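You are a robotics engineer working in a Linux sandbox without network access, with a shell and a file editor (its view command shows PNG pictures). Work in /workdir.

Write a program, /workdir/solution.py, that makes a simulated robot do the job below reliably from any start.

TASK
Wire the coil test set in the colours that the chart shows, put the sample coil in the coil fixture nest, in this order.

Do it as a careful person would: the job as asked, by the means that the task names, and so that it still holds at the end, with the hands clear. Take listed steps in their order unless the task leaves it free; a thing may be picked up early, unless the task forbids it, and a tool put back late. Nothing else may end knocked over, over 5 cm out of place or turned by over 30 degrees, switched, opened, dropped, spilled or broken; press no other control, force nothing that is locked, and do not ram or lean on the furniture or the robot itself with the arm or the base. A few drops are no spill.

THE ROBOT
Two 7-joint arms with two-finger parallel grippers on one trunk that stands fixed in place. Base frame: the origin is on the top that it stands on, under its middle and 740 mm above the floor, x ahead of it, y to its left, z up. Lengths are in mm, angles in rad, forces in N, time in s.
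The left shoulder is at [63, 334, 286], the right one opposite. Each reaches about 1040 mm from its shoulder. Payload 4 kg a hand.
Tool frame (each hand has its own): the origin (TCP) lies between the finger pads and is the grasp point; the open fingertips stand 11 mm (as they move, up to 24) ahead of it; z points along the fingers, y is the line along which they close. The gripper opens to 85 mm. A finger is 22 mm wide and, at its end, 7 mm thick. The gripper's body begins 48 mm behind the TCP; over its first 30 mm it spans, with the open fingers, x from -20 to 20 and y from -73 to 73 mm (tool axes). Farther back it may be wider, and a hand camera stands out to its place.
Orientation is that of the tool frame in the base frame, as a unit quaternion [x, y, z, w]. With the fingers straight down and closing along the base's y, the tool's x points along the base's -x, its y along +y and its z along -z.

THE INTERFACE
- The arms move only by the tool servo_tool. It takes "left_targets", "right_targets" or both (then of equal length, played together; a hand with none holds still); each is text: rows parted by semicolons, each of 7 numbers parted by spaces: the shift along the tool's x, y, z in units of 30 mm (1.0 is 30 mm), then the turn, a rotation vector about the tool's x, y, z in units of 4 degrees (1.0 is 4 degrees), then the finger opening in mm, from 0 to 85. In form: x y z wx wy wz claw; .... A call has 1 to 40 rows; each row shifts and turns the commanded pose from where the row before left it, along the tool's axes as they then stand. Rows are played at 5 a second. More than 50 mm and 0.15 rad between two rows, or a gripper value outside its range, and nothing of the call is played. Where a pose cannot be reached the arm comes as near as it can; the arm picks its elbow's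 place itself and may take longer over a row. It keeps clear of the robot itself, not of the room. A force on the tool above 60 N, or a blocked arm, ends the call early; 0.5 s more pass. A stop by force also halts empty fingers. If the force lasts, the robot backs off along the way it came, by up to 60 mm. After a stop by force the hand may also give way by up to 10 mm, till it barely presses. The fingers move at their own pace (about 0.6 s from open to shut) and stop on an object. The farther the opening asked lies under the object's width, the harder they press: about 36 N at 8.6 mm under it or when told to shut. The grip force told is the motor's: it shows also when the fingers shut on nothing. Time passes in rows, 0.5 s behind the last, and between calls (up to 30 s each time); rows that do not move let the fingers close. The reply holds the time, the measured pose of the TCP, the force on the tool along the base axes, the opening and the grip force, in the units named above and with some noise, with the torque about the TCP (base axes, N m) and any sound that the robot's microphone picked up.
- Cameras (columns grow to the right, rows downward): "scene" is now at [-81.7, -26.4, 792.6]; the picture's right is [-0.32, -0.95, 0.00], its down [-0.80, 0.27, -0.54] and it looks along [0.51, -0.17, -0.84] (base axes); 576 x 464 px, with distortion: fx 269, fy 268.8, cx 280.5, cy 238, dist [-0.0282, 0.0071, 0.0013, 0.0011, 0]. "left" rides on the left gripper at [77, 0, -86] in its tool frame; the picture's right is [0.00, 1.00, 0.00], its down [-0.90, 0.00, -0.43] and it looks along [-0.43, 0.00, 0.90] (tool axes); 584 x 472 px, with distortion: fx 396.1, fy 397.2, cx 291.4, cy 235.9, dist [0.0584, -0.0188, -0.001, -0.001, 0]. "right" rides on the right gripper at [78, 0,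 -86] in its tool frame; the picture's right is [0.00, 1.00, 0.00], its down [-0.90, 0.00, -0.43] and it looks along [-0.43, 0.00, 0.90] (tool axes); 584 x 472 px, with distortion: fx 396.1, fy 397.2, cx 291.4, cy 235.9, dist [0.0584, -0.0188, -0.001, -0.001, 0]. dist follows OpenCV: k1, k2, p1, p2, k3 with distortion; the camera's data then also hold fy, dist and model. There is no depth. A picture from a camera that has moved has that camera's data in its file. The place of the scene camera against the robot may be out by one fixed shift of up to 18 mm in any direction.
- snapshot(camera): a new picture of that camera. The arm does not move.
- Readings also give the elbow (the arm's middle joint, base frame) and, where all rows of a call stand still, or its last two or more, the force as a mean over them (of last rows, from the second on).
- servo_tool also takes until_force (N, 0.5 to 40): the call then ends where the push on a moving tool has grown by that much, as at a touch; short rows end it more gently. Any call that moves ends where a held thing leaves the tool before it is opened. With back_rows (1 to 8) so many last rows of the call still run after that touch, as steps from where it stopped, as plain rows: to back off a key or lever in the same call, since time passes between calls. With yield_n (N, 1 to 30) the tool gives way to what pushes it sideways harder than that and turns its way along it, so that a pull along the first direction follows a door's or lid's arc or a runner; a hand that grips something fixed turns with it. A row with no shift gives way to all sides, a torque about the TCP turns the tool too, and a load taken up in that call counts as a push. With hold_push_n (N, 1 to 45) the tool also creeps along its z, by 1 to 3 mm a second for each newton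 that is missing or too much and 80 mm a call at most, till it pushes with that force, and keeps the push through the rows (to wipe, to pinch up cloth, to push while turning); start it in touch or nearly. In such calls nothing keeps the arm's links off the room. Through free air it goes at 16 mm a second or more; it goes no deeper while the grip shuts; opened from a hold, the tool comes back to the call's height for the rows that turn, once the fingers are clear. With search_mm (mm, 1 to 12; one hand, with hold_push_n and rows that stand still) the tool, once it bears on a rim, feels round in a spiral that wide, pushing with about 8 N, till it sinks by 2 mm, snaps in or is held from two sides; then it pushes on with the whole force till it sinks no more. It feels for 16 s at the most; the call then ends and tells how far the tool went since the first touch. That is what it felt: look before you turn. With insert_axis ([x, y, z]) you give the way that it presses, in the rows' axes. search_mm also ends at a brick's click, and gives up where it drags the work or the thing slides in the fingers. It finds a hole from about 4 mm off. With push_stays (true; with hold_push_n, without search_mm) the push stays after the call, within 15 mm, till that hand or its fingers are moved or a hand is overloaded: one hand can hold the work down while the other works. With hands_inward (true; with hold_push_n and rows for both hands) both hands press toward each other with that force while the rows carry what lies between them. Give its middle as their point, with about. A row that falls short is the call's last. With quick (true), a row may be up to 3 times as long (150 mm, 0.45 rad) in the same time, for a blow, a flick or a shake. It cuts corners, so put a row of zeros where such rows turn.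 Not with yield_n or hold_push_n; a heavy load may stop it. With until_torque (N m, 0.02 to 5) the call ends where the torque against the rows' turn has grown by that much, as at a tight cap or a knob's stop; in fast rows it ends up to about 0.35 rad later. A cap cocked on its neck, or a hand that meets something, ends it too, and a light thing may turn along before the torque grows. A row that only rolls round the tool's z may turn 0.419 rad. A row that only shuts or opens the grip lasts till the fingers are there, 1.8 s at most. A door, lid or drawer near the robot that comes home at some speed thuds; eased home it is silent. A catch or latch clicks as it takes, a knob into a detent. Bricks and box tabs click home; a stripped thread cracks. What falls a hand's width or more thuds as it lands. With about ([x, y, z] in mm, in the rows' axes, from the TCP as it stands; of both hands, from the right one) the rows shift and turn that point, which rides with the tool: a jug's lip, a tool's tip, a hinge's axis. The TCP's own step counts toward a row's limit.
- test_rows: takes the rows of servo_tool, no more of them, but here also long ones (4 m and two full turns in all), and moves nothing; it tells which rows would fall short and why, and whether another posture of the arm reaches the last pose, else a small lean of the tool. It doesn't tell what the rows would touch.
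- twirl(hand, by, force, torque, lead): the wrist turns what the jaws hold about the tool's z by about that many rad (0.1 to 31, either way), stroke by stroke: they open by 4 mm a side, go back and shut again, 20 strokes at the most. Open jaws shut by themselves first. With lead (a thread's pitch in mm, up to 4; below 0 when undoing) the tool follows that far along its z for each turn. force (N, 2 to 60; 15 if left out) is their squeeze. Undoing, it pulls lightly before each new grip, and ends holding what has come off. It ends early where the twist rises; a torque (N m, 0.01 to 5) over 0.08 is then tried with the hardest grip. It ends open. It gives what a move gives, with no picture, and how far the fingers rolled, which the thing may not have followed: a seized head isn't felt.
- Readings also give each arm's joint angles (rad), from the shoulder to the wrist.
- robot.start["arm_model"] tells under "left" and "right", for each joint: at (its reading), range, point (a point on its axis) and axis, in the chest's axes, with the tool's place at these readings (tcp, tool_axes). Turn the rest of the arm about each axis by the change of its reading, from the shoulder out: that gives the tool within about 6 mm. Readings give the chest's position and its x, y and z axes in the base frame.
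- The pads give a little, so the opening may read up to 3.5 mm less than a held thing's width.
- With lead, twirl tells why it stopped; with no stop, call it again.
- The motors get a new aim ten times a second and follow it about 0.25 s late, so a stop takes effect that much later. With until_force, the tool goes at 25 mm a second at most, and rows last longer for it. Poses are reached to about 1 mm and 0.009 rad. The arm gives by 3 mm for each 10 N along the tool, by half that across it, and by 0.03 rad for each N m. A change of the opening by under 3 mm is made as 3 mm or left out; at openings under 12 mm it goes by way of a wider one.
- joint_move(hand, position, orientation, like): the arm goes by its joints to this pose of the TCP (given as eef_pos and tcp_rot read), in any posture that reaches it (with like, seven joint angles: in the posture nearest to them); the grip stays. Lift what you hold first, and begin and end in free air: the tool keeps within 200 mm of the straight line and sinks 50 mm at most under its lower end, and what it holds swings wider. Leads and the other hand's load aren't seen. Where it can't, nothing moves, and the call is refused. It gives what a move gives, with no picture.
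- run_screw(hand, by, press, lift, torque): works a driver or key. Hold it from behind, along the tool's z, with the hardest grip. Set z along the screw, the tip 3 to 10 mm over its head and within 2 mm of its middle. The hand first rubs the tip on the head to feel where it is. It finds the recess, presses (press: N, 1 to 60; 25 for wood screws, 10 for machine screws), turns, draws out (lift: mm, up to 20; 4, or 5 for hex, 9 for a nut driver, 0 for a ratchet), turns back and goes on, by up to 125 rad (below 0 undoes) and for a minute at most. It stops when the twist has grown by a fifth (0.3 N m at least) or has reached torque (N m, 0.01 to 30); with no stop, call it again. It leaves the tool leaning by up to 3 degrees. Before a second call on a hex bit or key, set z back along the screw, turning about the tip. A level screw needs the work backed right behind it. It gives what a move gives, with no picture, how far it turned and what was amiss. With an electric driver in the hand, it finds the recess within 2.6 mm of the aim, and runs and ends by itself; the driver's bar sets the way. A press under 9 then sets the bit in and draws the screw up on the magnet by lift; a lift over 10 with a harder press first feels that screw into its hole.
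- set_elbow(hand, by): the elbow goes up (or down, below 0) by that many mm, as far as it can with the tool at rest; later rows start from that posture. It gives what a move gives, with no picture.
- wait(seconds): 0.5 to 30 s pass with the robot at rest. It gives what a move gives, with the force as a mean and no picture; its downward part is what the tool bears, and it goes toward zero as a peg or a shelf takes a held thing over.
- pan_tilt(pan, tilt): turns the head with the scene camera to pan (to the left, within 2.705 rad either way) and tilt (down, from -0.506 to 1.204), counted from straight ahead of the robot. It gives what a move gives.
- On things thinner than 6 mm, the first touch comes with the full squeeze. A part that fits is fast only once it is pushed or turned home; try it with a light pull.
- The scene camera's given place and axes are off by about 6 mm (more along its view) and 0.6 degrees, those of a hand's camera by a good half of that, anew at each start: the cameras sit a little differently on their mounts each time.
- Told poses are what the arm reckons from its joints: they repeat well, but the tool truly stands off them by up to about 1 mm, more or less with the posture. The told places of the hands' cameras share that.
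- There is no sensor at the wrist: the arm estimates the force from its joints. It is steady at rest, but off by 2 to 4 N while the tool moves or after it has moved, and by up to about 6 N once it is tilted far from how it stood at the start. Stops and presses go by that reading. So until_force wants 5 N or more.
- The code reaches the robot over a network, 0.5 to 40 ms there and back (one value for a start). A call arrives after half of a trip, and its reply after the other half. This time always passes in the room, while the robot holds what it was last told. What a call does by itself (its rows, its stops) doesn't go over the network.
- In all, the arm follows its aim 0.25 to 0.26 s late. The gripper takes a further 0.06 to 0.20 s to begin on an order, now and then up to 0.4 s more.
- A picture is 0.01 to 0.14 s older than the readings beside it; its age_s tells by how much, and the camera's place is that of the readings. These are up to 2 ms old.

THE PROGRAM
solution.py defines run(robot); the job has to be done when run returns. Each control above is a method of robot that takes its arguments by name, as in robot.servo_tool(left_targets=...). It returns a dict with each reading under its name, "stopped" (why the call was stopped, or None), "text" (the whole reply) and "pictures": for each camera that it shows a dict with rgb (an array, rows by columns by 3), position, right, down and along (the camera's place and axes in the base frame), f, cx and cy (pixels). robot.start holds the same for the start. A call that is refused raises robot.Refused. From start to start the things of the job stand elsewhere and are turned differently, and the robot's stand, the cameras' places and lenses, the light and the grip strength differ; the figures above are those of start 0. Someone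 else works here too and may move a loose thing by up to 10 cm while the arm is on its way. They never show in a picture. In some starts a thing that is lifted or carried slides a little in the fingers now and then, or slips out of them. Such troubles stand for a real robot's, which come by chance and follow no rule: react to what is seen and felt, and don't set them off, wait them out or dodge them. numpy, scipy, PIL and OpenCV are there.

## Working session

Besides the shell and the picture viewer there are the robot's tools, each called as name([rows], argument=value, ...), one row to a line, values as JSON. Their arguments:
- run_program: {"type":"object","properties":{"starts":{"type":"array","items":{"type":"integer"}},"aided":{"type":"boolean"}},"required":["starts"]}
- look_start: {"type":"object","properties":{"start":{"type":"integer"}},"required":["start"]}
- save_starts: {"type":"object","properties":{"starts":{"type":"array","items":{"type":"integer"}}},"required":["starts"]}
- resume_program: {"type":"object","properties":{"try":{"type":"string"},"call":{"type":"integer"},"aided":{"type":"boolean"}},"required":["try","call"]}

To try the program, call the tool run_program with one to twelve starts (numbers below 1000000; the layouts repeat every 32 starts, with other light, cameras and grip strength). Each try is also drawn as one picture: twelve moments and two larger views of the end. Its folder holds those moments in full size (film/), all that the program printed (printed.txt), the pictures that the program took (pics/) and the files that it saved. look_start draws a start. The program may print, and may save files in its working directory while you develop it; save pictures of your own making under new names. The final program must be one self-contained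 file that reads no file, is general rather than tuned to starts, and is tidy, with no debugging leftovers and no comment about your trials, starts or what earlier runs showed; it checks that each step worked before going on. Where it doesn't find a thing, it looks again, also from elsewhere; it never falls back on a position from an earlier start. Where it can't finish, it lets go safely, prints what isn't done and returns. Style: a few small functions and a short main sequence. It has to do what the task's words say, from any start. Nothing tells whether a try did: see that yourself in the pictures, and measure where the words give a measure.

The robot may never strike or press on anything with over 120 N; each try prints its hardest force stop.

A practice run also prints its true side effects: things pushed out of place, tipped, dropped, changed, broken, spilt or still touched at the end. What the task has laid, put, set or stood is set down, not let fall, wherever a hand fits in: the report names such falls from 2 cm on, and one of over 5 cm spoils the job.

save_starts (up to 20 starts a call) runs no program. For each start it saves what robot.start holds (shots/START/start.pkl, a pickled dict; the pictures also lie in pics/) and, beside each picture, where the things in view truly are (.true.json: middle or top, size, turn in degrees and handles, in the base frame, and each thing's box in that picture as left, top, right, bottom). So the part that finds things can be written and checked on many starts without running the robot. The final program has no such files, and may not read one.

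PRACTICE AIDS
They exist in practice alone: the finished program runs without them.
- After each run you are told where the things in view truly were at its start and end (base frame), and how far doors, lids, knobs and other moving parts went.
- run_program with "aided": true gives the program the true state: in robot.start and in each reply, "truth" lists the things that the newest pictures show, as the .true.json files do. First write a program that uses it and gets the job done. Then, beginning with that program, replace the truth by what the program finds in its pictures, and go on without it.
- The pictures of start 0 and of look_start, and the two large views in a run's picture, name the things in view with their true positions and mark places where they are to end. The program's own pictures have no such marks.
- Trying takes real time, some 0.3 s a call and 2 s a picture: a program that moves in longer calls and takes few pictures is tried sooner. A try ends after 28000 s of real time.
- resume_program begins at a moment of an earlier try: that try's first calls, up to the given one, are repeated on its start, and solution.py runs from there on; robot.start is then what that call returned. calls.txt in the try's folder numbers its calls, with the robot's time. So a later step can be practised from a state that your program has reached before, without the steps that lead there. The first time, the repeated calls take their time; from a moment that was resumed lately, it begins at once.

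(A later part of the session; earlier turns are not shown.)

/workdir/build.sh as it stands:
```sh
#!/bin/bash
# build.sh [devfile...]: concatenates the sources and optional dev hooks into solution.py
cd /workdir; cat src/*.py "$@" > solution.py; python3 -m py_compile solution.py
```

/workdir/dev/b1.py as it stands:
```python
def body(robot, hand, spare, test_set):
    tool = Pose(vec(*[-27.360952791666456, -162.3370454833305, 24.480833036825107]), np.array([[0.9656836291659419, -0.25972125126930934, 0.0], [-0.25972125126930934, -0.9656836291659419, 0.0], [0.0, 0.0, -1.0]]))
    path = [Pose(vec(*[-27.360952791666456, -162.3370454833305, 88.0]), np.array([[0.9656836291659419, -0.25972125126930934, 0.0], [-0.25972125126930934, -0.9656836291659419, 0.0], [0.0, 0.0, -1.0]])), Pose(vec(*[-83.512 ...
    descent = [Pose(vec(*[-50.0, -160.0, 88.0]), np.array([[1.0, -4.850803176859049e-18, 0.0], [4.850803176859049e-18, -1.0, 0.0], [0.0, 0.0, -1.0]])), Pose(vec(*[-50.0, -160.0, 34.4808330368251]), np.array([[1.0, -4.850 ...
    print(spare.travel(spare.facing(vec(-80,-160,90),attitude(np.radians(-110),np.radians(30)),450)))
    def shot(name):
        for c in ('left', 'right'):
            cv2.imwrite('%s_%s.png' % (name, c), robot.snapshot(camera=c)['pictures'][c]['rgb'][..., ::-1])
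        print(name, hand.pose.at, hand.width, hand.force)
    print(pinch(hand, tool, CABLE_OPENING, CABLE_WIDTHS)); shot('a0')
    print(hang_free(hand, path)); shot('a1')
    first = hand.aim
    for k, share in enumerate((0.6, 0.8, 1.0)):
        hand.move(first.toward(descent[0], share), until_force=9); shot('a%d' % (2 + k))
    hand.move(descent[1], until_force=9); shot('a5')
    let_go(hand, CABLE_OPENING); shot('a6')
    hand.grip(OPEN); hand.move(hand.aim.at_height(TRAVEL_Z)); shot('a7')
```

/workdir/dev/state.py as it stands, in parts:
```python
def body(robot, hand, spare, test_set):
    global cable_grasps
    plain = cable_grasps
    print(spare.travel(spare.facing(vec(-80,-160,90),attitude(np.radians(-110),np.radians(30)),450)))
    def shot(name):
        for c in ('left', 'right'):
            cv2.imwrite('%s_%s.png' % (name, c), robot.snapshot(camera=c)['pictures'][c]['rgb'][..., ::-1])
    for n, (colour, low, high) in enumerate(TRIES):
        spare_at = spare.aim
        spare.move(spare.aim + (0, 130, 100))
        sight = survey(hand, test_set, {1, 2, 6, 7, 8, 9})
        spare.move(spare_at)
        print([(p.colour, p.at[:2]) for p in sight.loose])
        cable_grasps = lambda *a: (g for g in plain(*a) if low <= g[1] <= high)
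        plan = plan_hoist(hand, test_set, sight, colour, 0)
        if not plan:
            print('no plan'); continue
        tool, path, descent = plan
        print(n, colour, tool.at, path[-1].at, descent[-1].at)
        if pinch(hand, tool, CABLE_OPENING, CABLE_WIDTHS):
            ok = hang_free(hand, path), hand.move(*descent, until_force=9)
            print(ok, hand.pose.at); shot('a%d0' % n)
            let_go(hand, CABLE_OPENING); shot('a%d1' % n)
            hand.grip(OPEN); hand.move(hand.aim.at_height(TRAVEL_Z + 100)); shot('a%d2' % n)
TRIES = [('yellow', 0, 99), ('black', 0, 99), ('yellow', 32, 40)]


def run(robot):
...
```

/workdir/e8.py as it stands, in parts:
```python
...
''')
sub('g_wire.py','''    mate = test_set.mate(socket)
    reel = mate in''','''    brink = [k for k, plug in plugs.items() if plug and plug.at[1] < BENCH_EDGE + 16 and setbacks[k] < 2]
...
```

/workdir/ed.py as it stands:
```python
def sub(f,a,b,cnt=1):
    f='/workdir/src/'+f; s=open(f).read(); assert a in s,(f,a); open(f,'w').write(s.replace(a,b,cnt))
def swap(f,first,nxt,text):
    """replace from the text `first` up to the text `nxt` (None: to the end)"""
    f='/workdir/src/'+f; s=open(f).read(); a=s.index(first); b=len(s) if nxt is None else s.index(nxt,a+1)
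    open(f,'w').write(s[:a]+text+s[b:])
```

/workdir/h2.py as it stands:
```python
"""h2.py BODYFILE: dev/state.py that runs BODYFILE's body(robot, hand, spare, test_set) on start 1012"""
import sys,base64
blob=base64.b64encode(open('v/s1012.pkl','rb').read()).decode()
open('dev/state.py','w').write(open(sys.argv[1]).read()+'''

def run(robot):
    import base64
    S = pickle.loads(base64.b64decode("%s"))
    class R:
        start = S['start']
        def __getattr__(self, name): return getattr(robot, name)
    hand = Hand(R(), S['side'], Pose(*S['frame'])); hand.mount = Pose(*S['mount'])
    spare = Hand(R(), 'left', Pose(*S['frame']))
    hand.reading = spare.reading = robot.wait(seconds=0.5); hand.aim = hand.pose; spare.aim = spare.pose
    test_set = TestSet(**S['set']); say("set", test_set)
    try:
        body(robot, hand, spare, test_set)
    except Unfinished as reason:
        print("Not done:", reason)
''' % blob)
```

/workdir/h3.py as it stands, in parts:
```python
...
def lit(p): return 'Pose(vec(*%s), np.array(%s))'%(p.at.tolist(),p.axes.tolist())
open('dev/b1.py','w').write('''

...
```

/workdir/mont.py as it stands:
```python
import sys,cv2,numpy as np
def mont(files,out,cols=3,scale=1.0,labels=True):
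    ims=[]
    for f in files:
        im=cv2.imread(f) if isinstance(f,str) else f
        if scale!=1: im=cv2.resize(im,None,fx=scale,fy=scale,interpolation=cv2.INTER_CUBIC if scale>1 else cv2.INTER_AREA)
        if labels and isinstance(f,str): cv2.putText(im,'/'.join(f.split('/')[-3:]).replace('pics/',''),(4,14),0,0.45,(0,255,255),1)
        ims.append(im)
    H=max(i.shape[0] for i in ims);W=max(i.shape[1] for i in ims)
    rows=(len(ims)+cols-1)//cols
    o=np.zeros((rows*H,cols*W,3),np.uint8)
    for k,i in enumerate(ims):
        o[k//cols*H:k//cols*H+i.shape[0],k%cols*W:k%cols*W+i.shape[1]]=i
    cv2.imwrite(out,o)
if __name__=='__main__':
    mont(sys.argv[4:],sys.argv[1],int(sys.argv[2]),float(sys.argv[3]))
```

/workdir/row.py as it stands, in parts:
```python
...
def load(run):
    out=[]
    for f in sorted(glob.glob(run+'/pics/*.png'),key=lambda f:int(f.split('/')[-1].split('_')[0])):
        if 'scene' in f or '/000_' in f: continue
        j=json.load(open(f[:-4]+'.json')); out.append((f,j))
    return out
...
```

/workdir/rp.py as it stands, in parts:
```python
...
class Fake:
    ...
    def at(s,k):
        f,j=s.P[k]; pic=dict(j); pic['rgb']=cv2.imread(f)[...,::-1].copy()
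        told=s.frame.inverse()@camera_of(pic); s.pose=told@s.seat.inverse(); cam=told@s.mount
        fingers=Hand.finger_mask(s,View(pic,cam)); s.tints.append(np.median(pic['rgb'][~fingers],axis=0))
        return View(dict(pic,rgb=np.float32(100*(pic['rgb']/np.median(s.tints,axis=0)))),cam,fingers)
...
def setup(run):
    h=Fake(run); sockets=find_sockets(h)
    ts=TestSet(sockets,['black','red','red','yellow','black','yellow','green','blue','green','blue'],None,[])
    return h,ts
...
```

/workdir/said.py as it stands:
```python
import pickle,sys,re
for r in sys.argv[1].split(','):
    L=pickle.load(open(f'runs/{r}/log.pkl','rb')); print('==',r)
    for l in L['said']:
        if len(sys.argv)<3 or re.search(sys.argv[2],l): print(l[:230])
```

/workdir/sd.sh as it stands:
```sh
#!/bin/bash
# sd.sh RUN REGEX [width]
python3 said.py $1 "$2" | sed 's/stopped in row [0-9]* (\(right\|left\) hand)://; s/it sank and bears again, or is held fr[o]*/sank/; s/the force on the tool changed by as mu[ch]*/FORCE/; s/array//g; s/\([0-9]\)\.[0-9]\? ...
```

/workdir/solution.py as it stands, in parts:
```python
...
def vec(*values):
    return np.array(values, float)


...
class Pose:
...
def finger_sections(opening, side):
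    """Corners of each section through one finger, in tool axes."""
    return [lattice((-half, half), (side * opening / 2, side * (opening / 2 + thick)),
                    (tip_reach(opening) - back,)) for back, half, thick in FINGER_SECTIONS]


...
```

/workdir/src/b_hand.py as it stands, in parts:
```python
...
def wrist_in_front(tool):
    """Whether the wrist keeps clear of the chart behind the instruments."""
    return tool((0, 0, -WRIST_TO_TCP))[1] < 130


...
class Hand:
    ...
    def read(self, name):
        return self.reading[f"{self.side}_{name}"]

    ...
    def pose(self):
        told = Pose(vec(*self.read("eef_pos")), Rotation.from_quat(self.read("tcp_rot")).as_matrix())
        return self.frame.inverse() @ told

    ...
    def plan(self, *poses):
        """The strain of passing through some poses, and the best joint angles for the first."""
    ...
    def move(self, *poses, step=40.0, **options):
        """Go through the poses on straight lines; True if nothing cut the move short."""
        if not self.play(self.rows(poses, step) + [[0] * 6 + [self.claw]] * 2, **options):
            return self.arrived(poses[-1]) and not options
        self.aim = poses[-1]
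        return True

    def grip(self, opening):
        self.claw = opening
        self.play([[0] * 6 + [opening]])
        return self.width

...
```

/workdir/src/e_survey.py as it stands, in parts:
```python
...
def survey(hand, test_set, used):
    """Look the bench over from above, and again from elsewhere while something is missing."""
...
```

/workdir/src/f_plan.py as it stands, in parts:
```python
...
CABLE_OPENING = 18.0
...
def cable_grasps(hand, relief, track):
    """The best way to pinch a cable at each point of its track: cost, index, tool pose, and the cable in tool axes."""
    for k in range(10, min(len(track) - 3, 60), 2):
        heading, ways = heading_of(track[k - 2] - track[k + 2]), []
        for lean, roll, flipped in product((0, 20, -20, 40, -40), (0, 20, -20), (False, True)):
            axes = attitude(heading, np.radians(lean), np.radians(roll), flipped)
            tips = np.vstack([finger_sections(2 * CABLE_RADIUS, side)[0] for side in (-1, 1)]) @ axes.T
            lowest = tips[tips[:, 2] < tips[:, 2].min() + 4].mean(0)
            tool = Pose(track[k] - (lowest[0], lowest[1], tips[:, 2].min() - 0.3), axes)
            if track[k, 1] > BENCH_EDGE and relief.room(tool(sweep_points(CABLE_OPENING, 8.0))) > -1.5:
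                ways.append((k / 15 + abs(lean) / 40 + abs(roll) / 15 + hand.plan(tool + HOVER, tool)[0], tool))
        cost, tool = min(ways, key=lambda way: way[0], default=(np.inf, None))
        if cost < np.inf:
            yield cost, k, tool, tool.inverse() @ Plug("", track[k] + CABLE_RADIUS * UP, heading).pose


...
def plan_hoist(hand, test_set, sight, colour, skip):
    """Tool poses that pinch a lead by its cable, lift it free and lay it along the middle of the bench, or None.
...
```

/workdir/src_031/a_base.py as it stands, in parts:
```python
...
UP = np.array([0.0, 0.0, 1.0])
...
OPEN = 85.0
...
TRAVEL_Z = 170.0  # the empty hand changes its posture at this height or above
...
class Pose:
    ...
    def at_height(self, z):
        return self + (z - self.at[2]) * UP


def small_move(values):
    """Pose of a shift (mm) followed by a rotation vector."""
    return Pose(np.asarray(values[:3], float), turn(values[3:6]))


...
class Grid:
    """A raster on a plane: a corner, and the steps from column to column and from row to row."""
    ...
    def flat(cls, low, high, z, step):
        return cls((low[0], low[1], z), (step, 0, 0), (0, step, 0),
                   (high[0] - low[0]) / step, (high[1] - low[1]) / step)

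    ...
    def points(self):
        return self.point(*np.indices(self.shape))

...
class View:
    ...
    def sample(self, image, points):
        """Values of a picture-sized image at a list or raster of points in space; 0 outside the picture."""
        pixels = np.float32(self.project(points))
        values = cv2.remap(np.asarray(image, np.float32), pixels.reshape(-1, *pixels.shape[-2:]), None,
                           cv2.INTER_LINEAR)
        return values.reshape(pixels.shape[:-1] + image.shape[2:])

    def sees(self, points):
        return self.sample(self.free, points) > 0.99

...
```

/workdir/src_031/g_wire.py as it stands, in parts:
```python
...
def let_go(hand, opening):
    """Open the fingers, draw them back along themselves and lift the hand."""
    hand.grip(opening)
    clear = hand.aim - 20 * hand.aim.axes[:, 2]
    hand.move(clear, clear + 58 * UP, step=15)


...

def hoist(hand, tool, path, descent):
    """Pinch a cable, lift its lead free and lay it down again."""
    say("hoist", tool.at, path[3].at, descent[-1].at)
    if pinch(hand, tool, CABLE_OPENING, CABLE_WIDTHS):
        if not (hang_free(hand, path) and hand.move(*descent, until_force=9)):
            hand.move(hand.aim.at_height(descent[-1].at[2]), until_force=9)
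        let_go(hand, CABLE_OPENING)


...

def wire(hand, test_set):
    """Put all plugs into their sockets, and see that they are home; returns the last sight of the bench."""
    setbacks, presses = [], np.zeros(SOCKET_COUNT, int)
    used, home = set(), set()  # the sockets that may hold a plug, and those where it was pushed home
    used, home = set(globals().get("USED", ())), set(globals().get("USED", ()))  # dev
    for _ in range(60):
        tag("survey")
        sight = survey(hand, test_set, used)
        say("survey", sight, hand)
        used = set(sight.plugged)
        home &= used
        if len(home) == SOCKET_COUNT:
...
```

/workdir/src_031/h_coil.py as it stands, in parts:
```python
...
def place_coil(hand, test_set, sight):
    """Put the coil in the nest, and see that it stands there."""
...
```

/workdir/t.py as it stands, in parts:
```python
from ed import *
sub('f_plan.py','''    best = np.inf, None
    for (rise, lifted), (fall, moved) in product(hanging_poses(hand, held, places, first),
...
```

```bash
cd /workdir; python3 - <<'E'
import pickle,glob,re,numpy as np
from scipy.spatial.transform import Rotation as Ro
from solution import *
for run in sorted(glob.glob('runs/02[2349]_*')+glob.glob('runs/03[34]_*')):
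    L=pickle.load(open(run+'/log.pkl','rb')); C=L['calls']
    for i,(name,kw,r) in enumerate(C):
        if isinstance(r,str) or name!='servo_tool': continue
        side='right' if 'right_targets' in kw else 'left'
        t=kw[side+'_targets']
        if ';' not in t and float(t.split()[-1])==0 and 1<r[side+'_gripper_width']<9 and r[side+'_eef_pos'][2]<33:
            ws=[]
            for n2,k2,r2 in C[i+1:i+8]:
                if n2=='snapshot': continue
                if n2!='servo_tool' or float(k2[side+'_targets'].split()[-1])>0: break
                ws.append(r2[side+'_gripper_width'])
            if not ws: continue
            P=Pose(vec(*r[side+'_eef_pos']),Ro.from_quat(r[side+'_tcp_rot']).as_matrix())
            tips=P(np.vstack([finger_sections(4,s)[0] for s in (-1,1)]))[:,2]
            print(run[5:],'tip %.1f..%.1f'%(tips.min(),tips.max()),'sockz %.1f'%L['extra']['set']['sockets'][0,2],'Fz',[round(C[j][2].get(side+'_mean force',C[j][2][side+'_force'])[2],1) for j in (i-3,i-2,i-1,i) if not isinstance(C[j][2],str)],'w %.1f -> %.1f'%(r[side+'_gripper_width'],min(ws)),'CREEP' if min(ws)<r[side+'_gripper_width']-.2 else '')
E
```

```text
022_start106 tip 0.9..8.5 sockz 30.6 Fz [0.1, -0.3, 0.5, 1.1] w 3.2 -> 3.2 
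022_start106 tip 0.0..0.2 sockz 30.6 Fz [0.9, 1.1, 1.5, 1.4] w 3.2 -> 3.2 
022_start111 tip -0.3..-0.2 sockz 30.8 Fz [0.4, -0.4, 1.4, 1.5] w 3.1 -> 3.1 
022_start111 tip 0.4..0.5 sockz 30.8 Fz [1.4, 1.3, 0.0, -0.2] w 2.8 -> 2.8 
022_start112 tip 0.5..8.1 sockz 30.2 Fz [1.3, 0.3, 3.0, 3.2] w 1.9 -> 1.9 
022_start112 tip 0.3..7.9 sockz 30.2 Fz [0.1, -0.4, 0.2, 0.5] w 1.9 -> 1.9 
022_start122 tip 0.1..0.2 sockz 30.5 Fz [0.3, 1.4, 1.4, 1.1] w 3.7 -> 0.7 CREEP
022_start124 tip 1.1..8.6 sockz 31.2 Fz [-1.3, -0.4, 1.7, 2.0] w 3.1 -> 3.1 
022_start124 tip 1.3..8.9 sockz 31.2 Fz [-1.4, -1.7, 1.6, 1.2] w 2.8 -> 2.8 
022_start124 tip 2.8..2.8 sockz 31.2 Fz [-1.7, 1.1, -0.1, -0.1] w 2.4 -> 2.4 
022_start124 tip 1.4..1.4 sockz 31.2 Fz [-0.9, -1.8, 1.7, 1.6] w 2.8 -> 2.8 
022_start98 tip 0.6..14.7 sockz 31.6 Fz [2.1, 0.6, 0.5, 0.1] w 2.4 -> 2.4 
024_start136 tip 0.3..0.4 sockz 30.8 Fz [-0.6, -0.2, 0.9, 0.9] w 2.9 -> 2.9 
024_start137 tip 0.9..1.0 sockz 30.0 Fz [-0.4, 0.1, 0.0, 0.8] w 2.8 -> 2.0 CREEP
024_start137 tip 0.5..0.5 sockz 30.0 Fz [0.2, -0.1, 0.2, 0.4] w 3.2 -> 3.2 
024_start138 tip 0.2..0.4 sockz 30.5 Fz [-0.3, -0.2, 0.8, 0.8] w 3.5 -> 1.5 CREEP
024_start141 tip 0.6..0.8 sockz 30.6 Fz [-2.4, 0.6, 0.9, 1.0] w 2.3 -> 2.3 
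029_start501 tip 0.9..0.9 sockz 29.5 Fz [-0.2, -1.1, 0.6, 0.8] w 3.2 -> 3.2 
029_start553 tip 0.1..14.3 sockz 30.8 Fz [-0.6, -0.9, -0.1, -0.3] w 2.4 -> 2.4 
029_start553 tip 0.1..7.8 sockz 30.8 Fz [0.0, -0.3, 1.0, 0.1] w 2.7 -> 2.7 
029_start564 tip 1.0..15.1 sockz 30.3 Fz [0.8, 0.8, 1.1, 0.9] w 2.9 -> 2.9 
029_start564 tip 0.1..7.6 sockz 30.3 Fz [0.7, 0.7, 1.6, 1.4] w 3.2 -> 3.2 
029_start564 tip 0.1..7.5 sockz 30.3 Fz [2.5, 0.8, 2.2, 1.9] w 2.9 -> 2.9 
029_start564 tip 0.5..8.0 sockz 30.3 Fz [0.6, 0.1, 1.9, 2.0] w 2.9 -> 2.9 
033_start1012 tip -0.0..0.1 sockz 30.7 Fz [0.7, -1.1, -0.2, 0.3] w 3.5 -> 2.7 CREEP
034_start1012 tip 1.0..1.1 sockz 30.7 Fz [-1.0, -1.6, 0.5, 0.7] w 3.2 -> 3.2 
034_start1012 tip 0.4..0.4 sockz 30.7 Fz [-0.5, -2.7, -0.6, -0.2] w 3.2 -> 0.0 CREEP
034_start1012 tip 0.2..0.2 sockz 30.7 Fz [-0.1, -1.7, -0.5, -0.6] w 3.2 -> 3.2 
```

```bash
cd /workdir; python3 - <<'E'
from ed import *
sub('g_wire.py','''def hoist(hand, tool, path, descent):''','''def shed(hand):
    """Roll the open hand to either side, so that a cable that has sprung up onto a finger slides off."""
    hand.grip(OPEN)
    high = hand.aim + 25 * UP
    rolled = (high @ small_move((0, 0, 0, roll, 0, 0)) for roll in (0.7, -0.7))
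    hand.move(high, *(pose for pose in rolled if wrist_in_front(pose) and hand.plan(high, pose)[0] < np.inf), high)


def hoist(hand, tool, path, descent):''')
sub('g_wire.py','''        let_go(hand, CABLE_OPENING)


def rake''','''        let_go(hand, CABLE_OPENING)
        shed(hand)


def rake''')
sub('f_plan.py','k / 15 + abs(lean) / 40','k / 25 + abs(lean) / 40')
s=open('dev/b1.py').read()
s=s.replace("hand.grip(OPEN); hand.move(hand.aim.at_height(TRAVEL_Z)); shot('a7')","shed(hand); shot('a7'); print(hand.reading['text'][-300:]); hand.move(hand.aim.at_height(300)); shot('a8')")
open('dev/b3.py','w').write(s)
E
python3 h2.py dev/b3.py; ./build.sh dev/log.py dev/state.py dev/run.py
```

```text
(no output)
```

resume_program(try="031_start1012", call=212)

```text
start 1012: the program ran to its end; ended at 779 s after 36 calls; force stops 0; side effects: none; picture: runs/035_start1012/film.png
truly, at the start (base frame, mm): red lead middle [576.0, -238.0, 3.0]; red plug middle [321.0, -161.0, 7.0], turned 77.0 degrees; red plug middle [834.0, -297.0, 7.0], turned -91.0 degrees; black lead middle [380.0, -237.0, 2.0]; black plug middle [116.0, -253.0, 7.0], turned 92.0 degrees; black plug middle [642.0, -208.0, 7.0], turned -95.0 degrees; yellow lead middle [493.0, -307.0, 2.0]; yellow plug middle [226.0, -308.0, 7.0], turned 90.0 degrees; yellow plug middle [760.0, -306.0, 7.0], turned -90.0 degrees; green lead middle [494.0, -269.0, 3.0]; green plug middle [227.0, -260.0, 7.0], turned 89.0 degrees; blue lead middle [512.0, -198.0, 2.0]; blue plug middle [246.0, -212.0, 7.0], turned 91.0 degrees; blue plug middle [779.0, -184.0, 7.0], turned -87.0 degrees; sample coil middle [855.0, -91.0, 21.0], turned 33.0 degrees; coil fixture nest top [530.0, -95.0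, 62.0], turned 0.0 degrees
truly, at the end (base frame, mm): red lead middle [265.0, -303.0, 11.0]; red plug middle [205.0, -163.0, 30.0], turned 0.0 degrees; red plug middle [315.0, -164.0, 30.0], turned 0.0 degrees; black lead middle [381.0, -253.0, 2.0]; black plug middle [114.0, -253.0, 7.0], turned 91.0 degrees; black plug middle [642.0, -219.0, 7.0], turned -66.0 degrees; yellow lead middle [476.0, -410.0, 2.0]; yellow plug middle [340.0, -349.0, 7.0], turned 3.0 degrees; yellow plug middle [448.0, -307.0, 7.0], turned 73.0 degrees; green lead middle [623.0, -302.0, 11.0]; green plug middle [553.0, -163.0, 30.0], turned 0.0 degrees; green plug middle [695.0, -163.0, 30.0], turned 0.0 degrees; blue lead middle [652.0, -299.0, 12.0]; blue plug middle [745.0, -163.0, 30.0], turned 0.0 degrees; blue plug middle [599.0, -163.0, 30.0], turned 0.0 degrees; sample coil middle [855.0, -91.0, 21.0], turned 33.0 degrees
True
True
a0 [ -27.  -162.6   24.1] 3.5 [-0.  -0.7  0.2]
True
a1 [-294.8 -143.3  607.3] 3.2 [-1.5  1.6  0.7]
a2 [-147.4 -153.4  295.7] 3.2 [-0.7  1.   0. ]
a3 [ -98.6 -156.3  192.7] 3.2 [-0.   0.1 -0.4]
a4 [ -49.1 -159.6   88.1] 2.7 [-1.3 -0.1 -0.1]
a5 [ -49.  -159.9   37. ] 2.7 [-1.1  0.2  6.6]
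a6 [ -49.  -159.2  112.6] 18.1 [-1.1 -0.6 -0.9]
a7 [ -48.9 -159.   137.7] 85.3 [-0.5  0.1 -1. ]

right_joint angles: [0.513, 0.538, 0.67, 1.852, -0.41, 0.895, 0.349]
right_elbow: [254.1, -227.9, 645.0]
right joints allow a turn about the tool's z of: [4.014, -4.189]
chest position: [0.1, -0.0, 285.9]
chest axes: [[1.0, 0.0, 0.0], [0.0, 1.0, 0.0], [0.0, 0.0, 1.0]]
head pan, tilt: [-0.18, 0.995]
a8 [ -49.6 -158.8  300.6] 85.3 [-0.2  0.3 -1. ]
```

```bash
cd /workdir; R=runs/035_start1012; python3 mont.py v/a.png 4 0.7 $R/a{5,6,7,8}_left.png $R/a{5,6,7,8}_right.png
```

```text
(no output)
```

View /workdir/v/a.png

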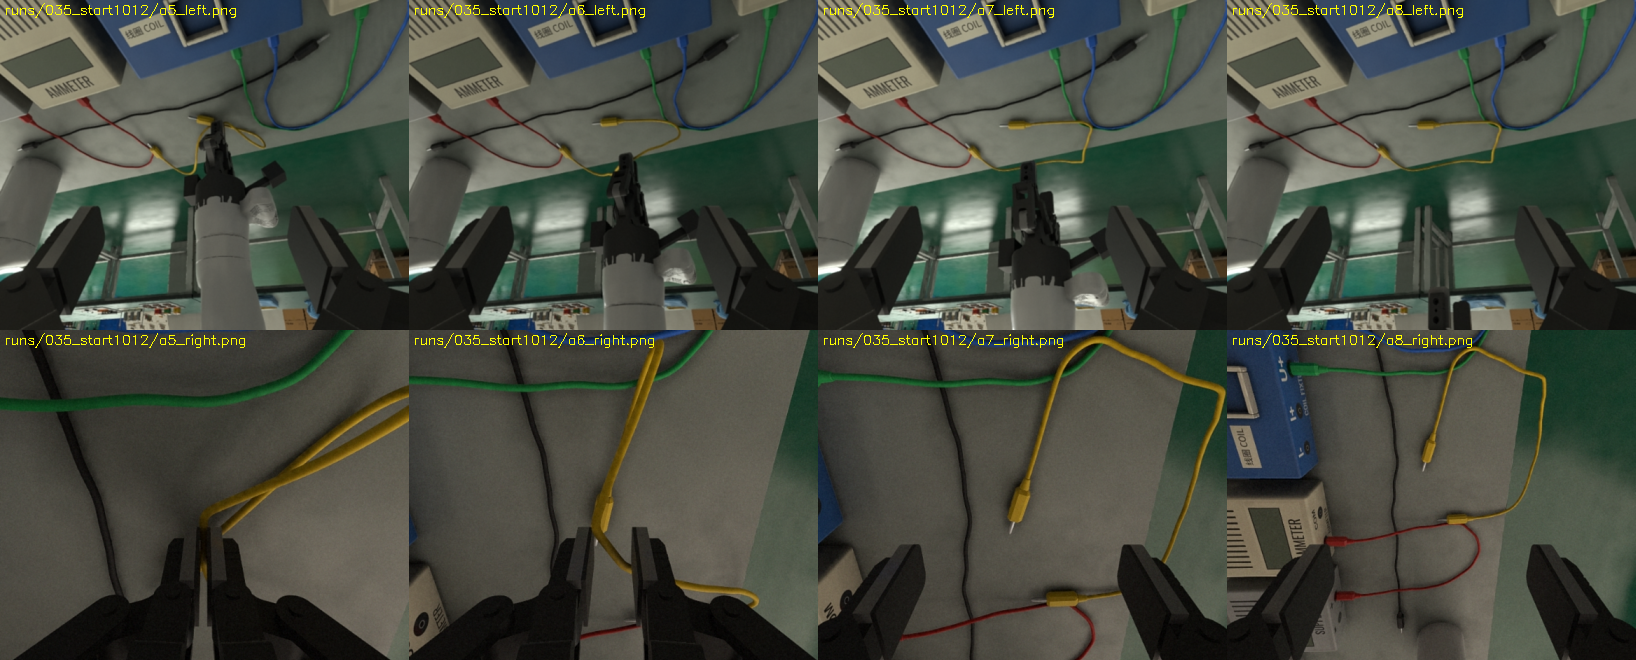

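```bash
cd /workdir; cat > h5.py <<'E'
from rp import *
from multiprocessing import Pool
cv2.setNumThreads(1)
def one(run):
    h,ts=setup(run); out=[]
    for k in range(11,15):
        v=h.at(k)
        g=Grid.flat((v.camera.at[0]-150,-400),(v.camera.at[0]+150,-150),0,2); p=g.points(); rgb=v.sample(v.rgb,p); seen=v.sees(p)
        green=(rgb[...,1]>1.13*rgb[...,0])
        share=(green&seen).sum(1)/np.maximum(seen.sum(1),1); ys=p[:,0,1][(share>0.7)&(seen.sum(1)>20)]
        if len(ys): out.append(ys.max())
    return run[5:],h.frame.at[1].round(),out
if __name__=='__main__':
    for o in Pool(4).map(one,sorted(glob.glob('runs/03[01]_start*'))): print(o[0],o[1],np.array(o[2]))
E
timeout 500 python3 h5.py
```

```text
030_start1000 -100.0 [-280.]
030_start1001 -99.0 [-280. -282.]
030_start1002 -100.0 [-280. -280. -280.]
030_start1003 -100.0 [-280.]
030_start1004 -100.0 [-280. -280.]
030_start1005 -100.0 [-280.]
030_start1006 -100.0 [-280.]
030_start1007 -100.0 [-280. -282.]
030_start1008 -100.0 [-280. -280.]
030_start1009 -100.0 [-280. -280. -280.]
030_start1010 -100.0 [-280. -280.]
030_start1011 -100.0 [-162. -280. -164.]
031_start1012 -150.0 [-280. -280. -280.]
031_start1013 -149.0 [-280. -282.]
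031_start1014 -101.0 [-282. -282. -282.]
031_start1015 -99.0 [-282. -282.]
031_start1016 -100.0 [-280. -282.]
031_start1017 100.0 [-280.]
031_start1018 -100.0 [-282. -280. -280.]
031_start1019 -101.0 [-280. -282.]
031_start1020 -100.0 [-280. -290.]
031_start1021 -101.0 [-278. -276.]
031_start1022 101.0 [-280.]
031_start1023 -150.0 [-280. -280. -282.]
```

```bash
cd /workdir; tail -16 runs/033_start1012/calls.txt; cat > dev/b4.py <<'E'


def body(robot, hand, spare, test_set):
    def shot(name):
        for c in ('left', 'right'):
            cv2.imwrite('%s_%s.png' % (name, c), robot.snapshot(camera=c)['pictures'][c]['rgb'][..., ::-1])
        print(name, hand.pose.at, hand.width, hand.force)
    shot('a5'); shed(hand); shot('a6'); hand.move(hand.aim.at_height(300)); shot('a7')
E
python3 h2.py dev/b4.py; ./build.sh dev/log.py dev/state.py dev/run.py
```

```text
230 757.7 s snapshot
231 757.7 s snapshot
232 763.3 s servo_tool
233 763.3 s snapshot
234 763.4 s snapshot
235 766.5 s servo_tool
236 766.5 s snapshot
237 766.6 s snapshot
238 768.2 s servo_tool
239 770.3 s servo_tool
240 770.3 s snapshot
241 770.4 s snapshot
242 771.8 s servo_tool
243 773.1 s servo_tool
244 773.1 s snapshot
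245 773.2 s snapshot
```

resume_program(try="033_start1012", call=241)

```text
start 1012: the program ran to its end; ended at 780 s after 10 calls; force stops 0; side effects: none; picture: runs/036_start1012/film.png
truly, at the start (base frame, mm): red lead middle [576.0, -238.0, 3.0]; red plug middle [321.0, -161.0, 7.0], turned 77.0 degrees; red plug middle [834.0, -297.0, 7.0], turned -91.0 degrees; black lead middle [380.0, -237.0, 2.0]; black plug middle [116.0, -253.0, 7.0], turned 92.0 degrees; black plug middle [642.0, -208.0, 7.0], turned -95.0 degrees; yellow lead middle [493.0, -307.0, 2.0]; yellow plug middle [226.0, -308.0, 7.0], turned 90.0 degrees; yellow plug middle [760.0, -306.0, 7.0], turned -90.0 degrees; green lead middle [494.0, -269.0, 3.0]; green plug middle [227.0, -260.0, 7.0], turned 89.0 degrees; blue lead middle [512.0, -198.0, 2.0]; blue plug middle [246.0, -212.0, 7.0], turned 91.0 degrees; blue plug middle [779.0, -184.0, 7.0], turned -87.0 degrees; sample coil middle [855.0, -91.0, 21.0], turned 33.0 degrees; coil fixture nest top [530.0, -95.0, 62.0], turned 0.0 degrees
truly, at the end (base frame, mm): red lead middle [274.0, -301.0, 11.0]; red plug middle [205.0, -163.0, 30.0], turned 0.0 degrees; red plug middle [315.0, -164.0, 30.0], turned 0.0 degrees; black lead middle [381.0, -253.0, 2.0]; black plug middle [114.0, -253.0, 7.0], turned 91.0 degrees; black plug middle [642.0, -219.0, 7.0], turned -66.0 degrees; yellow lead middle [579.0, -319.0, 10.0]; yellow plug middle [358.0, -320.0, 9.0], turned 74.0 degrees; yellow plug middle [570.0, -237.0, 24.0], turned 79.0 degrees; green lead middle [625.0, -302.0, 11.0]; green plug middle [553.0, -163.0, 30.0], turned 0.0 degrees; green plug middle [695.0, -163.0, 30.0], turned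 0.0 degrees; blue lead middle [655.0, -299.0, 11.0]; blue plug middle [745.0, -163.0, 30.0], turned 0.0 degrees; blue plug middle [599.0, -163.0, 30.0], turned 0.0 degrees; sample coil middle [855.0, -91.0, 21.0], turned 33.0 degrees
a5 [ -49.8 -159.5  113. ] 17.6 [-0.   0.5  0.1]
a6 [ -49.8 -159.3  137.6] 85.3 [-1.2  0.4 -1.9]
a7 [ -50.7 -160.1  300.1] 85.3 [-1.4  1.4 -1.1]
```

```bash
cd /workdir; R=runs/036_start1012; python3 mont.py v/a.png 3 0.7 $R/a{5,6,7}_left.png $R/a{5,6,7}_right.png
```

```text
(no output)
```

View /workdir/v/a.png

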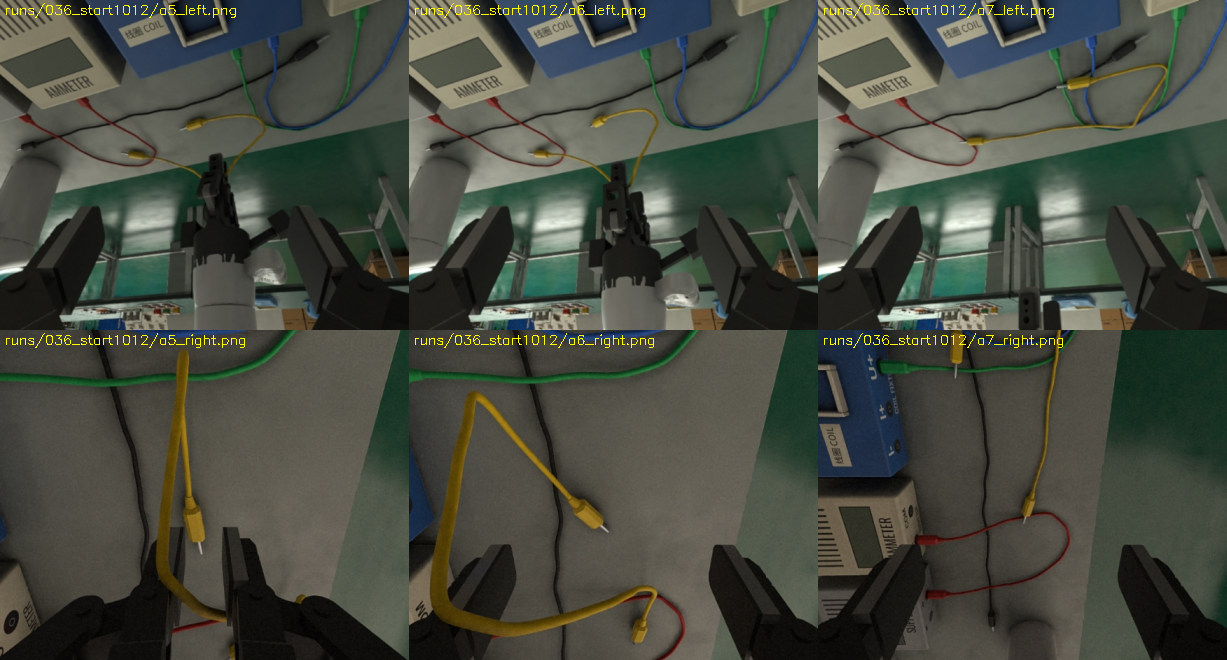

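resume_program(try="031_start1012", call=222)

```text
start 1012: the program ran to its end; ended at 771 s after 10 calls; force stops 0; side effects: none; picture: runs/037_start1012/film.png
truly, at the start (base frame, mm): red lead middle [576.0, -238.0, 3.0]; red plug middle [321.0, -161.0, 7.0], turned 77.0 degrees; red plug middle [834.0, -297.0, 7.0], turned -91.0 degrees; black lead middle [380.0, -237.0, 2.0]; black plug middle [116.0, -253.0, 7.0], turned 92.0 degrees; black plug middle [642.0, -208.0, 7.0], turned -95.0 degrees; yellow lead middle [493.0, -307.0, 2.0]; yellow plug middle [226.0, -308.0, 7.0], turned 90.0 degrees; yellow plug middle [760.0, -306.0, 7.0], turned -90.0 degrees; green lead middle [494.0, -269.0, 3.0]; green plug middle [227.0, -260.0, 7.0], turned 89.0 degrees; blue lead middle [512.0, -198.0, 2.0]; blue plug middle [246.0, -212.0, 7.0], turned 91.0 degrees; blue plug middle [779.0, -184.0, 7.0], turned -87.0 degrees; sample coil middle [855.0, -91.0, 21.0], turned 33.0 degrees; coil fixture nest top [530.0, -95.0, 62.0], turned 0.0 degrees
truly, at the end (base frame, mm): red lead middle [277.0, -301.0, 11.0]; red plug middle [205.0, -163.0, 30.0], turned 0.0 degrees; red plug middle [315.0, -164.0, 30.0], turned 0.0 degrees; black lead middle [381.0, -253.0, 2.0]; black plug middle [114.0, -253.0, 7.0], turned 91.0 degrees; black plug middle [642.0, -219.0, 7.0], turned -66.0 degrees; yellow lead middle [608.0, -410.0, -76.0]; yellow plug middle [493.0, -326.0, 7.0], turned 82.0 degrees; green lead middle [624.0, -303.0, 11.0]; green plug middle [553.0, -163.0, 30.0], turned 0.0 degrees; green plug middle [695.0, -163.0, 30.0], turned 0.0 degrees; blue lead middle [652.0, -299.0, 12.0]; blue plug middle [745.0, -163.0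, 30.0], turned 0.0 degrees; blue plug middle [599.0, -163.0, 30.0], turned 0.0 degrees; sample coil middle [855.0, -91.0, 21.0], turned 33.0 degrees; coil fixture nest top [530.0, -95.0, 62.0], turned 0.0 degrees
a5 [ -49.9 -160.3  112.2] 18.1 [ 0.4  0.9 -0.2]
a6 [ -49.3 -159.3  137.4] 85.3 [-0.6 -1.2 -1.2]
a7 [ -49.7 -159.2  300.7] 85.3 [-1.   0.1  0.1]
```

```bash
cd /workdir; R=runs/037_start1012; python3 mont.py v/a.png 3 0.9 $R/a{5,6,7}_right.png
```

```text
(no output)
```

View /workdir/v/a.png

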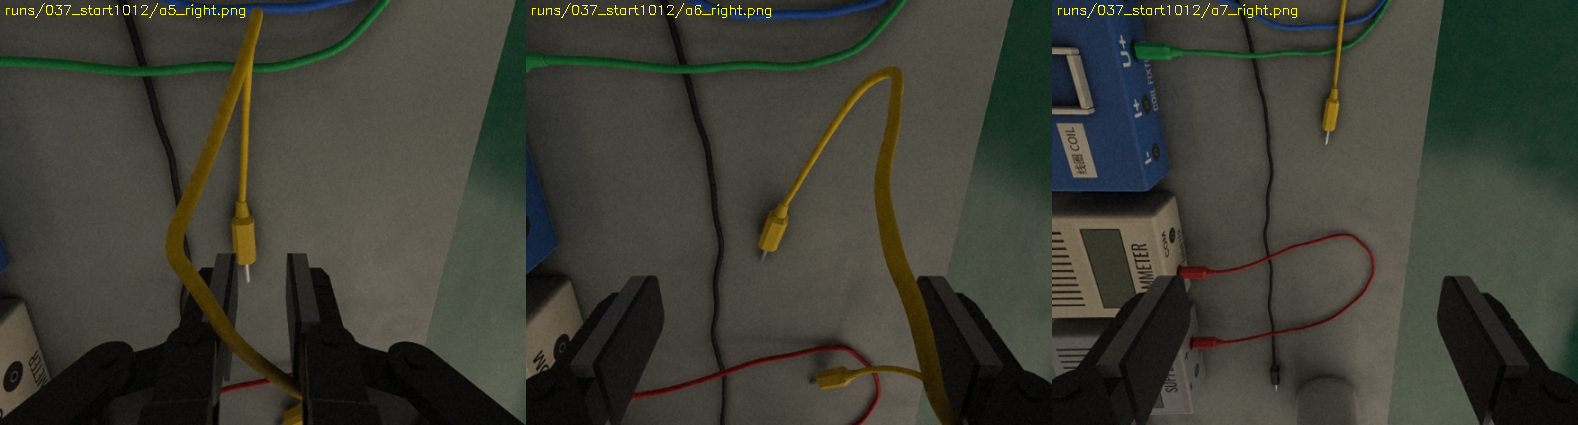

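```bash
cd /workdir; python3 - <<'E'
from ed import *
swap('g_wire.py','def shed','def hoist','')
sub('g_wire.py','        shed(hand)\n','')
import re
w=open('src/g_wire.py').read(); w=w[w.index('def wire('):].replace('def wire(','def wire_on(').replace('used, home = set(), set()','used, home = {1, 2, 6, 7, 8, 9}, {1, 2, 6, 7, 8, 9}')
open('dev/b5.py','w').write('\n\n'+w+'''

def body(robot, hand, spare, test_set):
    global cable_grasps
    plain = cable_grasps
    for n, (colour, low, high) in enumerate(TRIES):
        sight = survey(hand, test_set, {1, 2, 6, 7, 8, 9})
        print([(p.colour, p.at[:2]) for p in sight.loose])
        cable_grasps = lambda *a: (g for g in plain(*a) if low <= g[1] <= high)
        plan = plan_hoist(hand, test_set, sight, colour, 0)
        if not plan:
            print('no plan'); continue
        tool, path, descent = plan
        print(n, colour, tool.at, path[-1].at, descent[-1].at)
        hoist(hand, *plan)
        cv2.imwrite('a%d.png' % n, robot.snapshot(camera='right')['pictures']['right']['rgb'][..., ::-1])
    cable_grasps = plain
    place_coil(hand, test_set, wire_on(hand, test_set))
    print('done')
TRIES = [('yellow', 0, 99), ('black', 22, 26), ('yellow', 28, 32), ('black', 40, 60), ('yellow', 16, 20)]
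''')
E
python3 h2.py dev/b5.py; ./build.sh dev/log.py dev/state.py dev/run.py
```

```text
(no output)
```

resume_program(try="031_start1012", call=212)

```text
start 1012: the program ran to its end; ended at 1801 s after 337 calls; force stops 2, the hardest at 78 N; side effects: none; picture: runs/038_start1012/film.png
truly, at the start (base frame, mm): red lead middle [576.0, -238.0, 3.0]; red plug middle [321.0, -161.0, 7.0], turned 77.0 degrees; red plug middle [834.0, -297.0, 7.0], turned -91.0 degrees; black lead middle [380.0, -237.0, 2.0]; black plug middle [116.0, -253.0, 7.0], turned 92.0 degrees; black plug middle [642.0, -208.0, 7.0], turned -95.0 degrees; yellow lead middle [493.0, -307.0, 2.0]; yellow plug middle [226.0, -308.0, 7.0], turned 90.0 degrees; yellow plug middle [760.0, -306.0, 7.0], turned -90.0 degrees; green lead middle [494.0, -269.0, 3.0]; green plug middle [227.0, -260.0, 7.0], turned 89.0 degrees; blue lead middle [512.0, -198.0, 2.0]; blue plug middle [246.0, -212.0, 7.0], turned 91.0 degrees; blue plug middle [779.0, -184.0, 7.0], turned -87.0 degrees; sample coil middle [855.0, -91.0, 21.0], turned 33.0 degrees; coil fixture nest top [530.0, -95.0, 62.0], turned 0.0 degrees
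truly, at the end (base frame, mm): red lead middle [268.0, -302.0, 16.0]; red plug middle [205.0, -165.0, 30.0], turned 0.0 degrees; red plug middle [315.0, -164.0, 30.0], turned 0.0 degrees; black lead middle [491.0, -325.0, 9.0]; black plug middle [645.0, -327.0, 9.0], turned -38.0 degrees; black plug middle [569.0, -242.0, 20.0], turned -90.0 degrees; yellow lead middle [453.0, -254.0, 26.0]; yellow plug middle [292.0, -333.0, 9.0], turned 106.0 degrees; yellow plug middle [678.0, -281.0, 8.0], turned -61.0 degrees; green lead middle [626.0, -302.0, 9.0]; green plug middle [553.0, -163.0, 30.0], turned 0.0 degrees; green plug middle [695.0, -163.0, 30.0], turned 0.0 degrees; blue lead middle [655.0, -299.0, 11.0]; blue plug middle [599.0, -163.0, 30.0], turned 0.0 degrees; sample coil middle [855.0, -91.0, 21.0], turned 33.0 degrees; coil fixture nest top [530.0, -95.0, 62.0], turned 0.0 degrees
[('black', array([107., -70.])), ('black', array([-416. , -102.5])), ('yellow', array([-301.5, -145.5])), ('yellow', array([ 221. , -157.5]))]
0 yellow [ -27.4 -162.1   24.5] [ 214.5 -174.5  371.1] [-150.  -150.    34.5]
[('yellow', array([  91.5, -134. ])), ('yellow', array([  78., -213.])), ('black', array([-417., -102.])), ('black', array([108. , -69.5]))]
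1 black [-300.3  -99.5   25.9] [ 159.4 -130.6  500. ] [-200.  -157.1   35.9]
[('yellow', array([  92., -130.])), ('yellow', array([  78., -213.])), ('black', array([-120.5,  -79.5])), ('black', array([ 107.5, -152. ]))]
2 yellow [ -45.8 -106.7   24.5] [ 204.2 -164.2  467.2] [-150.  -150.    34.5]
[('yellow', array([ 146. , -142.5])), ('yellow', array([ -32., -212.])), ('black', array([ 115.5, -148.5])), ('black', array([-115. ,  -74.5]))]
3 black [ -40.5 -264.5   24.5] [ 204.2 -135.8  407.2] [-150.  -150.    34.5]
[('yellow', array([ 142.5, -146. ])), ('yellow', array([ -34., -214.])), ('black', array([ 110. , -177.5])), ('black', array([ 22. , -99.5]))]
4 yellow [  64.4 -130.7   24.5] [-255.4 -160.   531.1] [  70.  -160.    34.5]
Not done: 10 plugs aren't in their sockets
```

```bash
cd /workdir; ./sd.sh 038_start1012 . 210 | head -120; R=runs/038_start1012; python3 mont.py v/a.png 5 0.6 $R/a{0,1,2,3,4}.png
```

```text
== 038_start1012
v0 set [-4 54 62 ]
v3 hoist [ -27 -162 24] [-198 -179 607] [-150 -150 34]
v6 hoist [-300 -99 25] [-209 -169 610 ] [-200 -157 35]
v9 hoist [ -45 -106 24] [ 62 -190 607] [-150 -150 34]
v12 hoist [ -40 -264 24] [ -79 -188 607] [-150 -150 34]
v15 hoist [ 64 -130 24] [ 83 -196 607] [ 70 -160 34]
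v25 S yel(-232,-180) yel(144,-134) bla(108,-180) bla(32,-92) | in
v25 costs {'red': [], 'yel': [1, 0], 'gre': [], 'blu': [], 'bla': [1, 2]} ['red', 'yel', 'blu', 'bla', 'gre']
v25 job 1 None 3.50 RESTART red
v25 hoist [-210 -54 26] [-247 -190 607] [ 87 -160 36]
v25 no grip [-0 -0 22 ] [#119 w18 F[-1, -4, -2] ]
v35 S yel(-229,-181) yel(142,-134) bla(108,-180) bla(30,-93) | in
v35 costs {'red': [], 'yel': [1, 0], 'gre': [], 'blu': [], 'bla': [1, 3]} ['red', 'yel', 'blu', 'bla', 'gre']
v35 job 2 None 5.00 RESTART red
v35 hoist [-327 -50 26] [-246 -192 607] [ 97 -160 36]
v35 caught [-329 -51 28] [#150 w5 F[-4, -3, -1] FORCE ]
v45 S yel(-229,-183) yel(144,-134) bla(113,-178) bla(36,-90) | in
v45 costs {'red': [], 'yel': [0, 0], 'gre': [], 'blu': [], 'bla': [1, 3]} ['red', 'yel', 'blu', 'bla', 'gre']
v45 job 1 None 6.50 RESTART red
v45 hoist [-326 -51 26] [-244 -194 607] [ 97 -160 36]
v45 caught [-331 -54 31] [#183 w2 F[-1, -2, -6] FORCE ]
v55 S yel(-228,-181) yel(142,-135) bla(108,-180) bla(30,-93) | in
v55 costs {'red': [], 'yel': [2, 0], 'gre': [], 'blu': [], 'bla': [1, 3]} ['red', 'yel', 'blu', 'bla', 'gre']
v55 job 2 None 8.00 RESTART red
v55 hoist [-339 -49 26] [-248 -191 607] [ 97 -150 36]
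v55 no grip [ 0 0 24] [#215 w18 F[2, -2, 4] ]
v65 S yel(-228,-181) yel(144,-134) bla(108,-180) bla(31,-93) | in
v65 costs {'red': [], 'yel': [1, 0], 'gre': [], 'blu': [], 'bla': [1, 3]} ['red', 'yel', 'blu', 'bla', 'gre']
v65 job 1 None 9.50 RESTART red
v65 hoist [-324 -69 26] [-246 -192 607] [ 77 -160 36]
v65 caught [-324 -67 39] [#246 w2 F[-2, 2, -5] FORCE ]
v75 S yel(-228,-182) yel(144,-134) bla(108,-180) bla(36,-90) | in
v75 costs {'red': [], 'yel': [1, 0], 'gre': [], 'blu': [], 'bla': [1, 3]} ['red', 'yel', 'blu', 'bla', 'gre']
v75 job 2 None 11.00 RESTART red
v75 hoist [-335 -107 25] [-297 -148 613] [-200 -142 35]
v75 caught [-333 -102 76] [#279 w2 F[1, 0, -5] FORCE ]
v85 S yel(-228,-181) yel(144,-134) bla(108,-180) bla(47,-92) | in
v85 costs {'red': [], 'yel': [2, 0], 'gre': [], 'blu': [], 'bla': [1, 3]} ['red', 'yel', 'bla', 'gre', 'blu']
v85 job 1 None 12.50 RESTART red
v85 hoist [-212 -211 26] [-244 -190 600] [-200 -152 36]
v85 caught [-214 -205 122] [#311 w2 F[0, 4, -4] FORCE ]
v95 S yel(-240,-180) yel(142,-132) bla(108,-180) bla(30,-93) | in
v95 costs {'red': [], 'yel': [1, 0], 'gre': [], 'blu': [], 'bla': [1, 3]} ['red', 'yel', 'blu', 'bla', 'gre']
v95 job 2 None 14.00 RESTART red
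```

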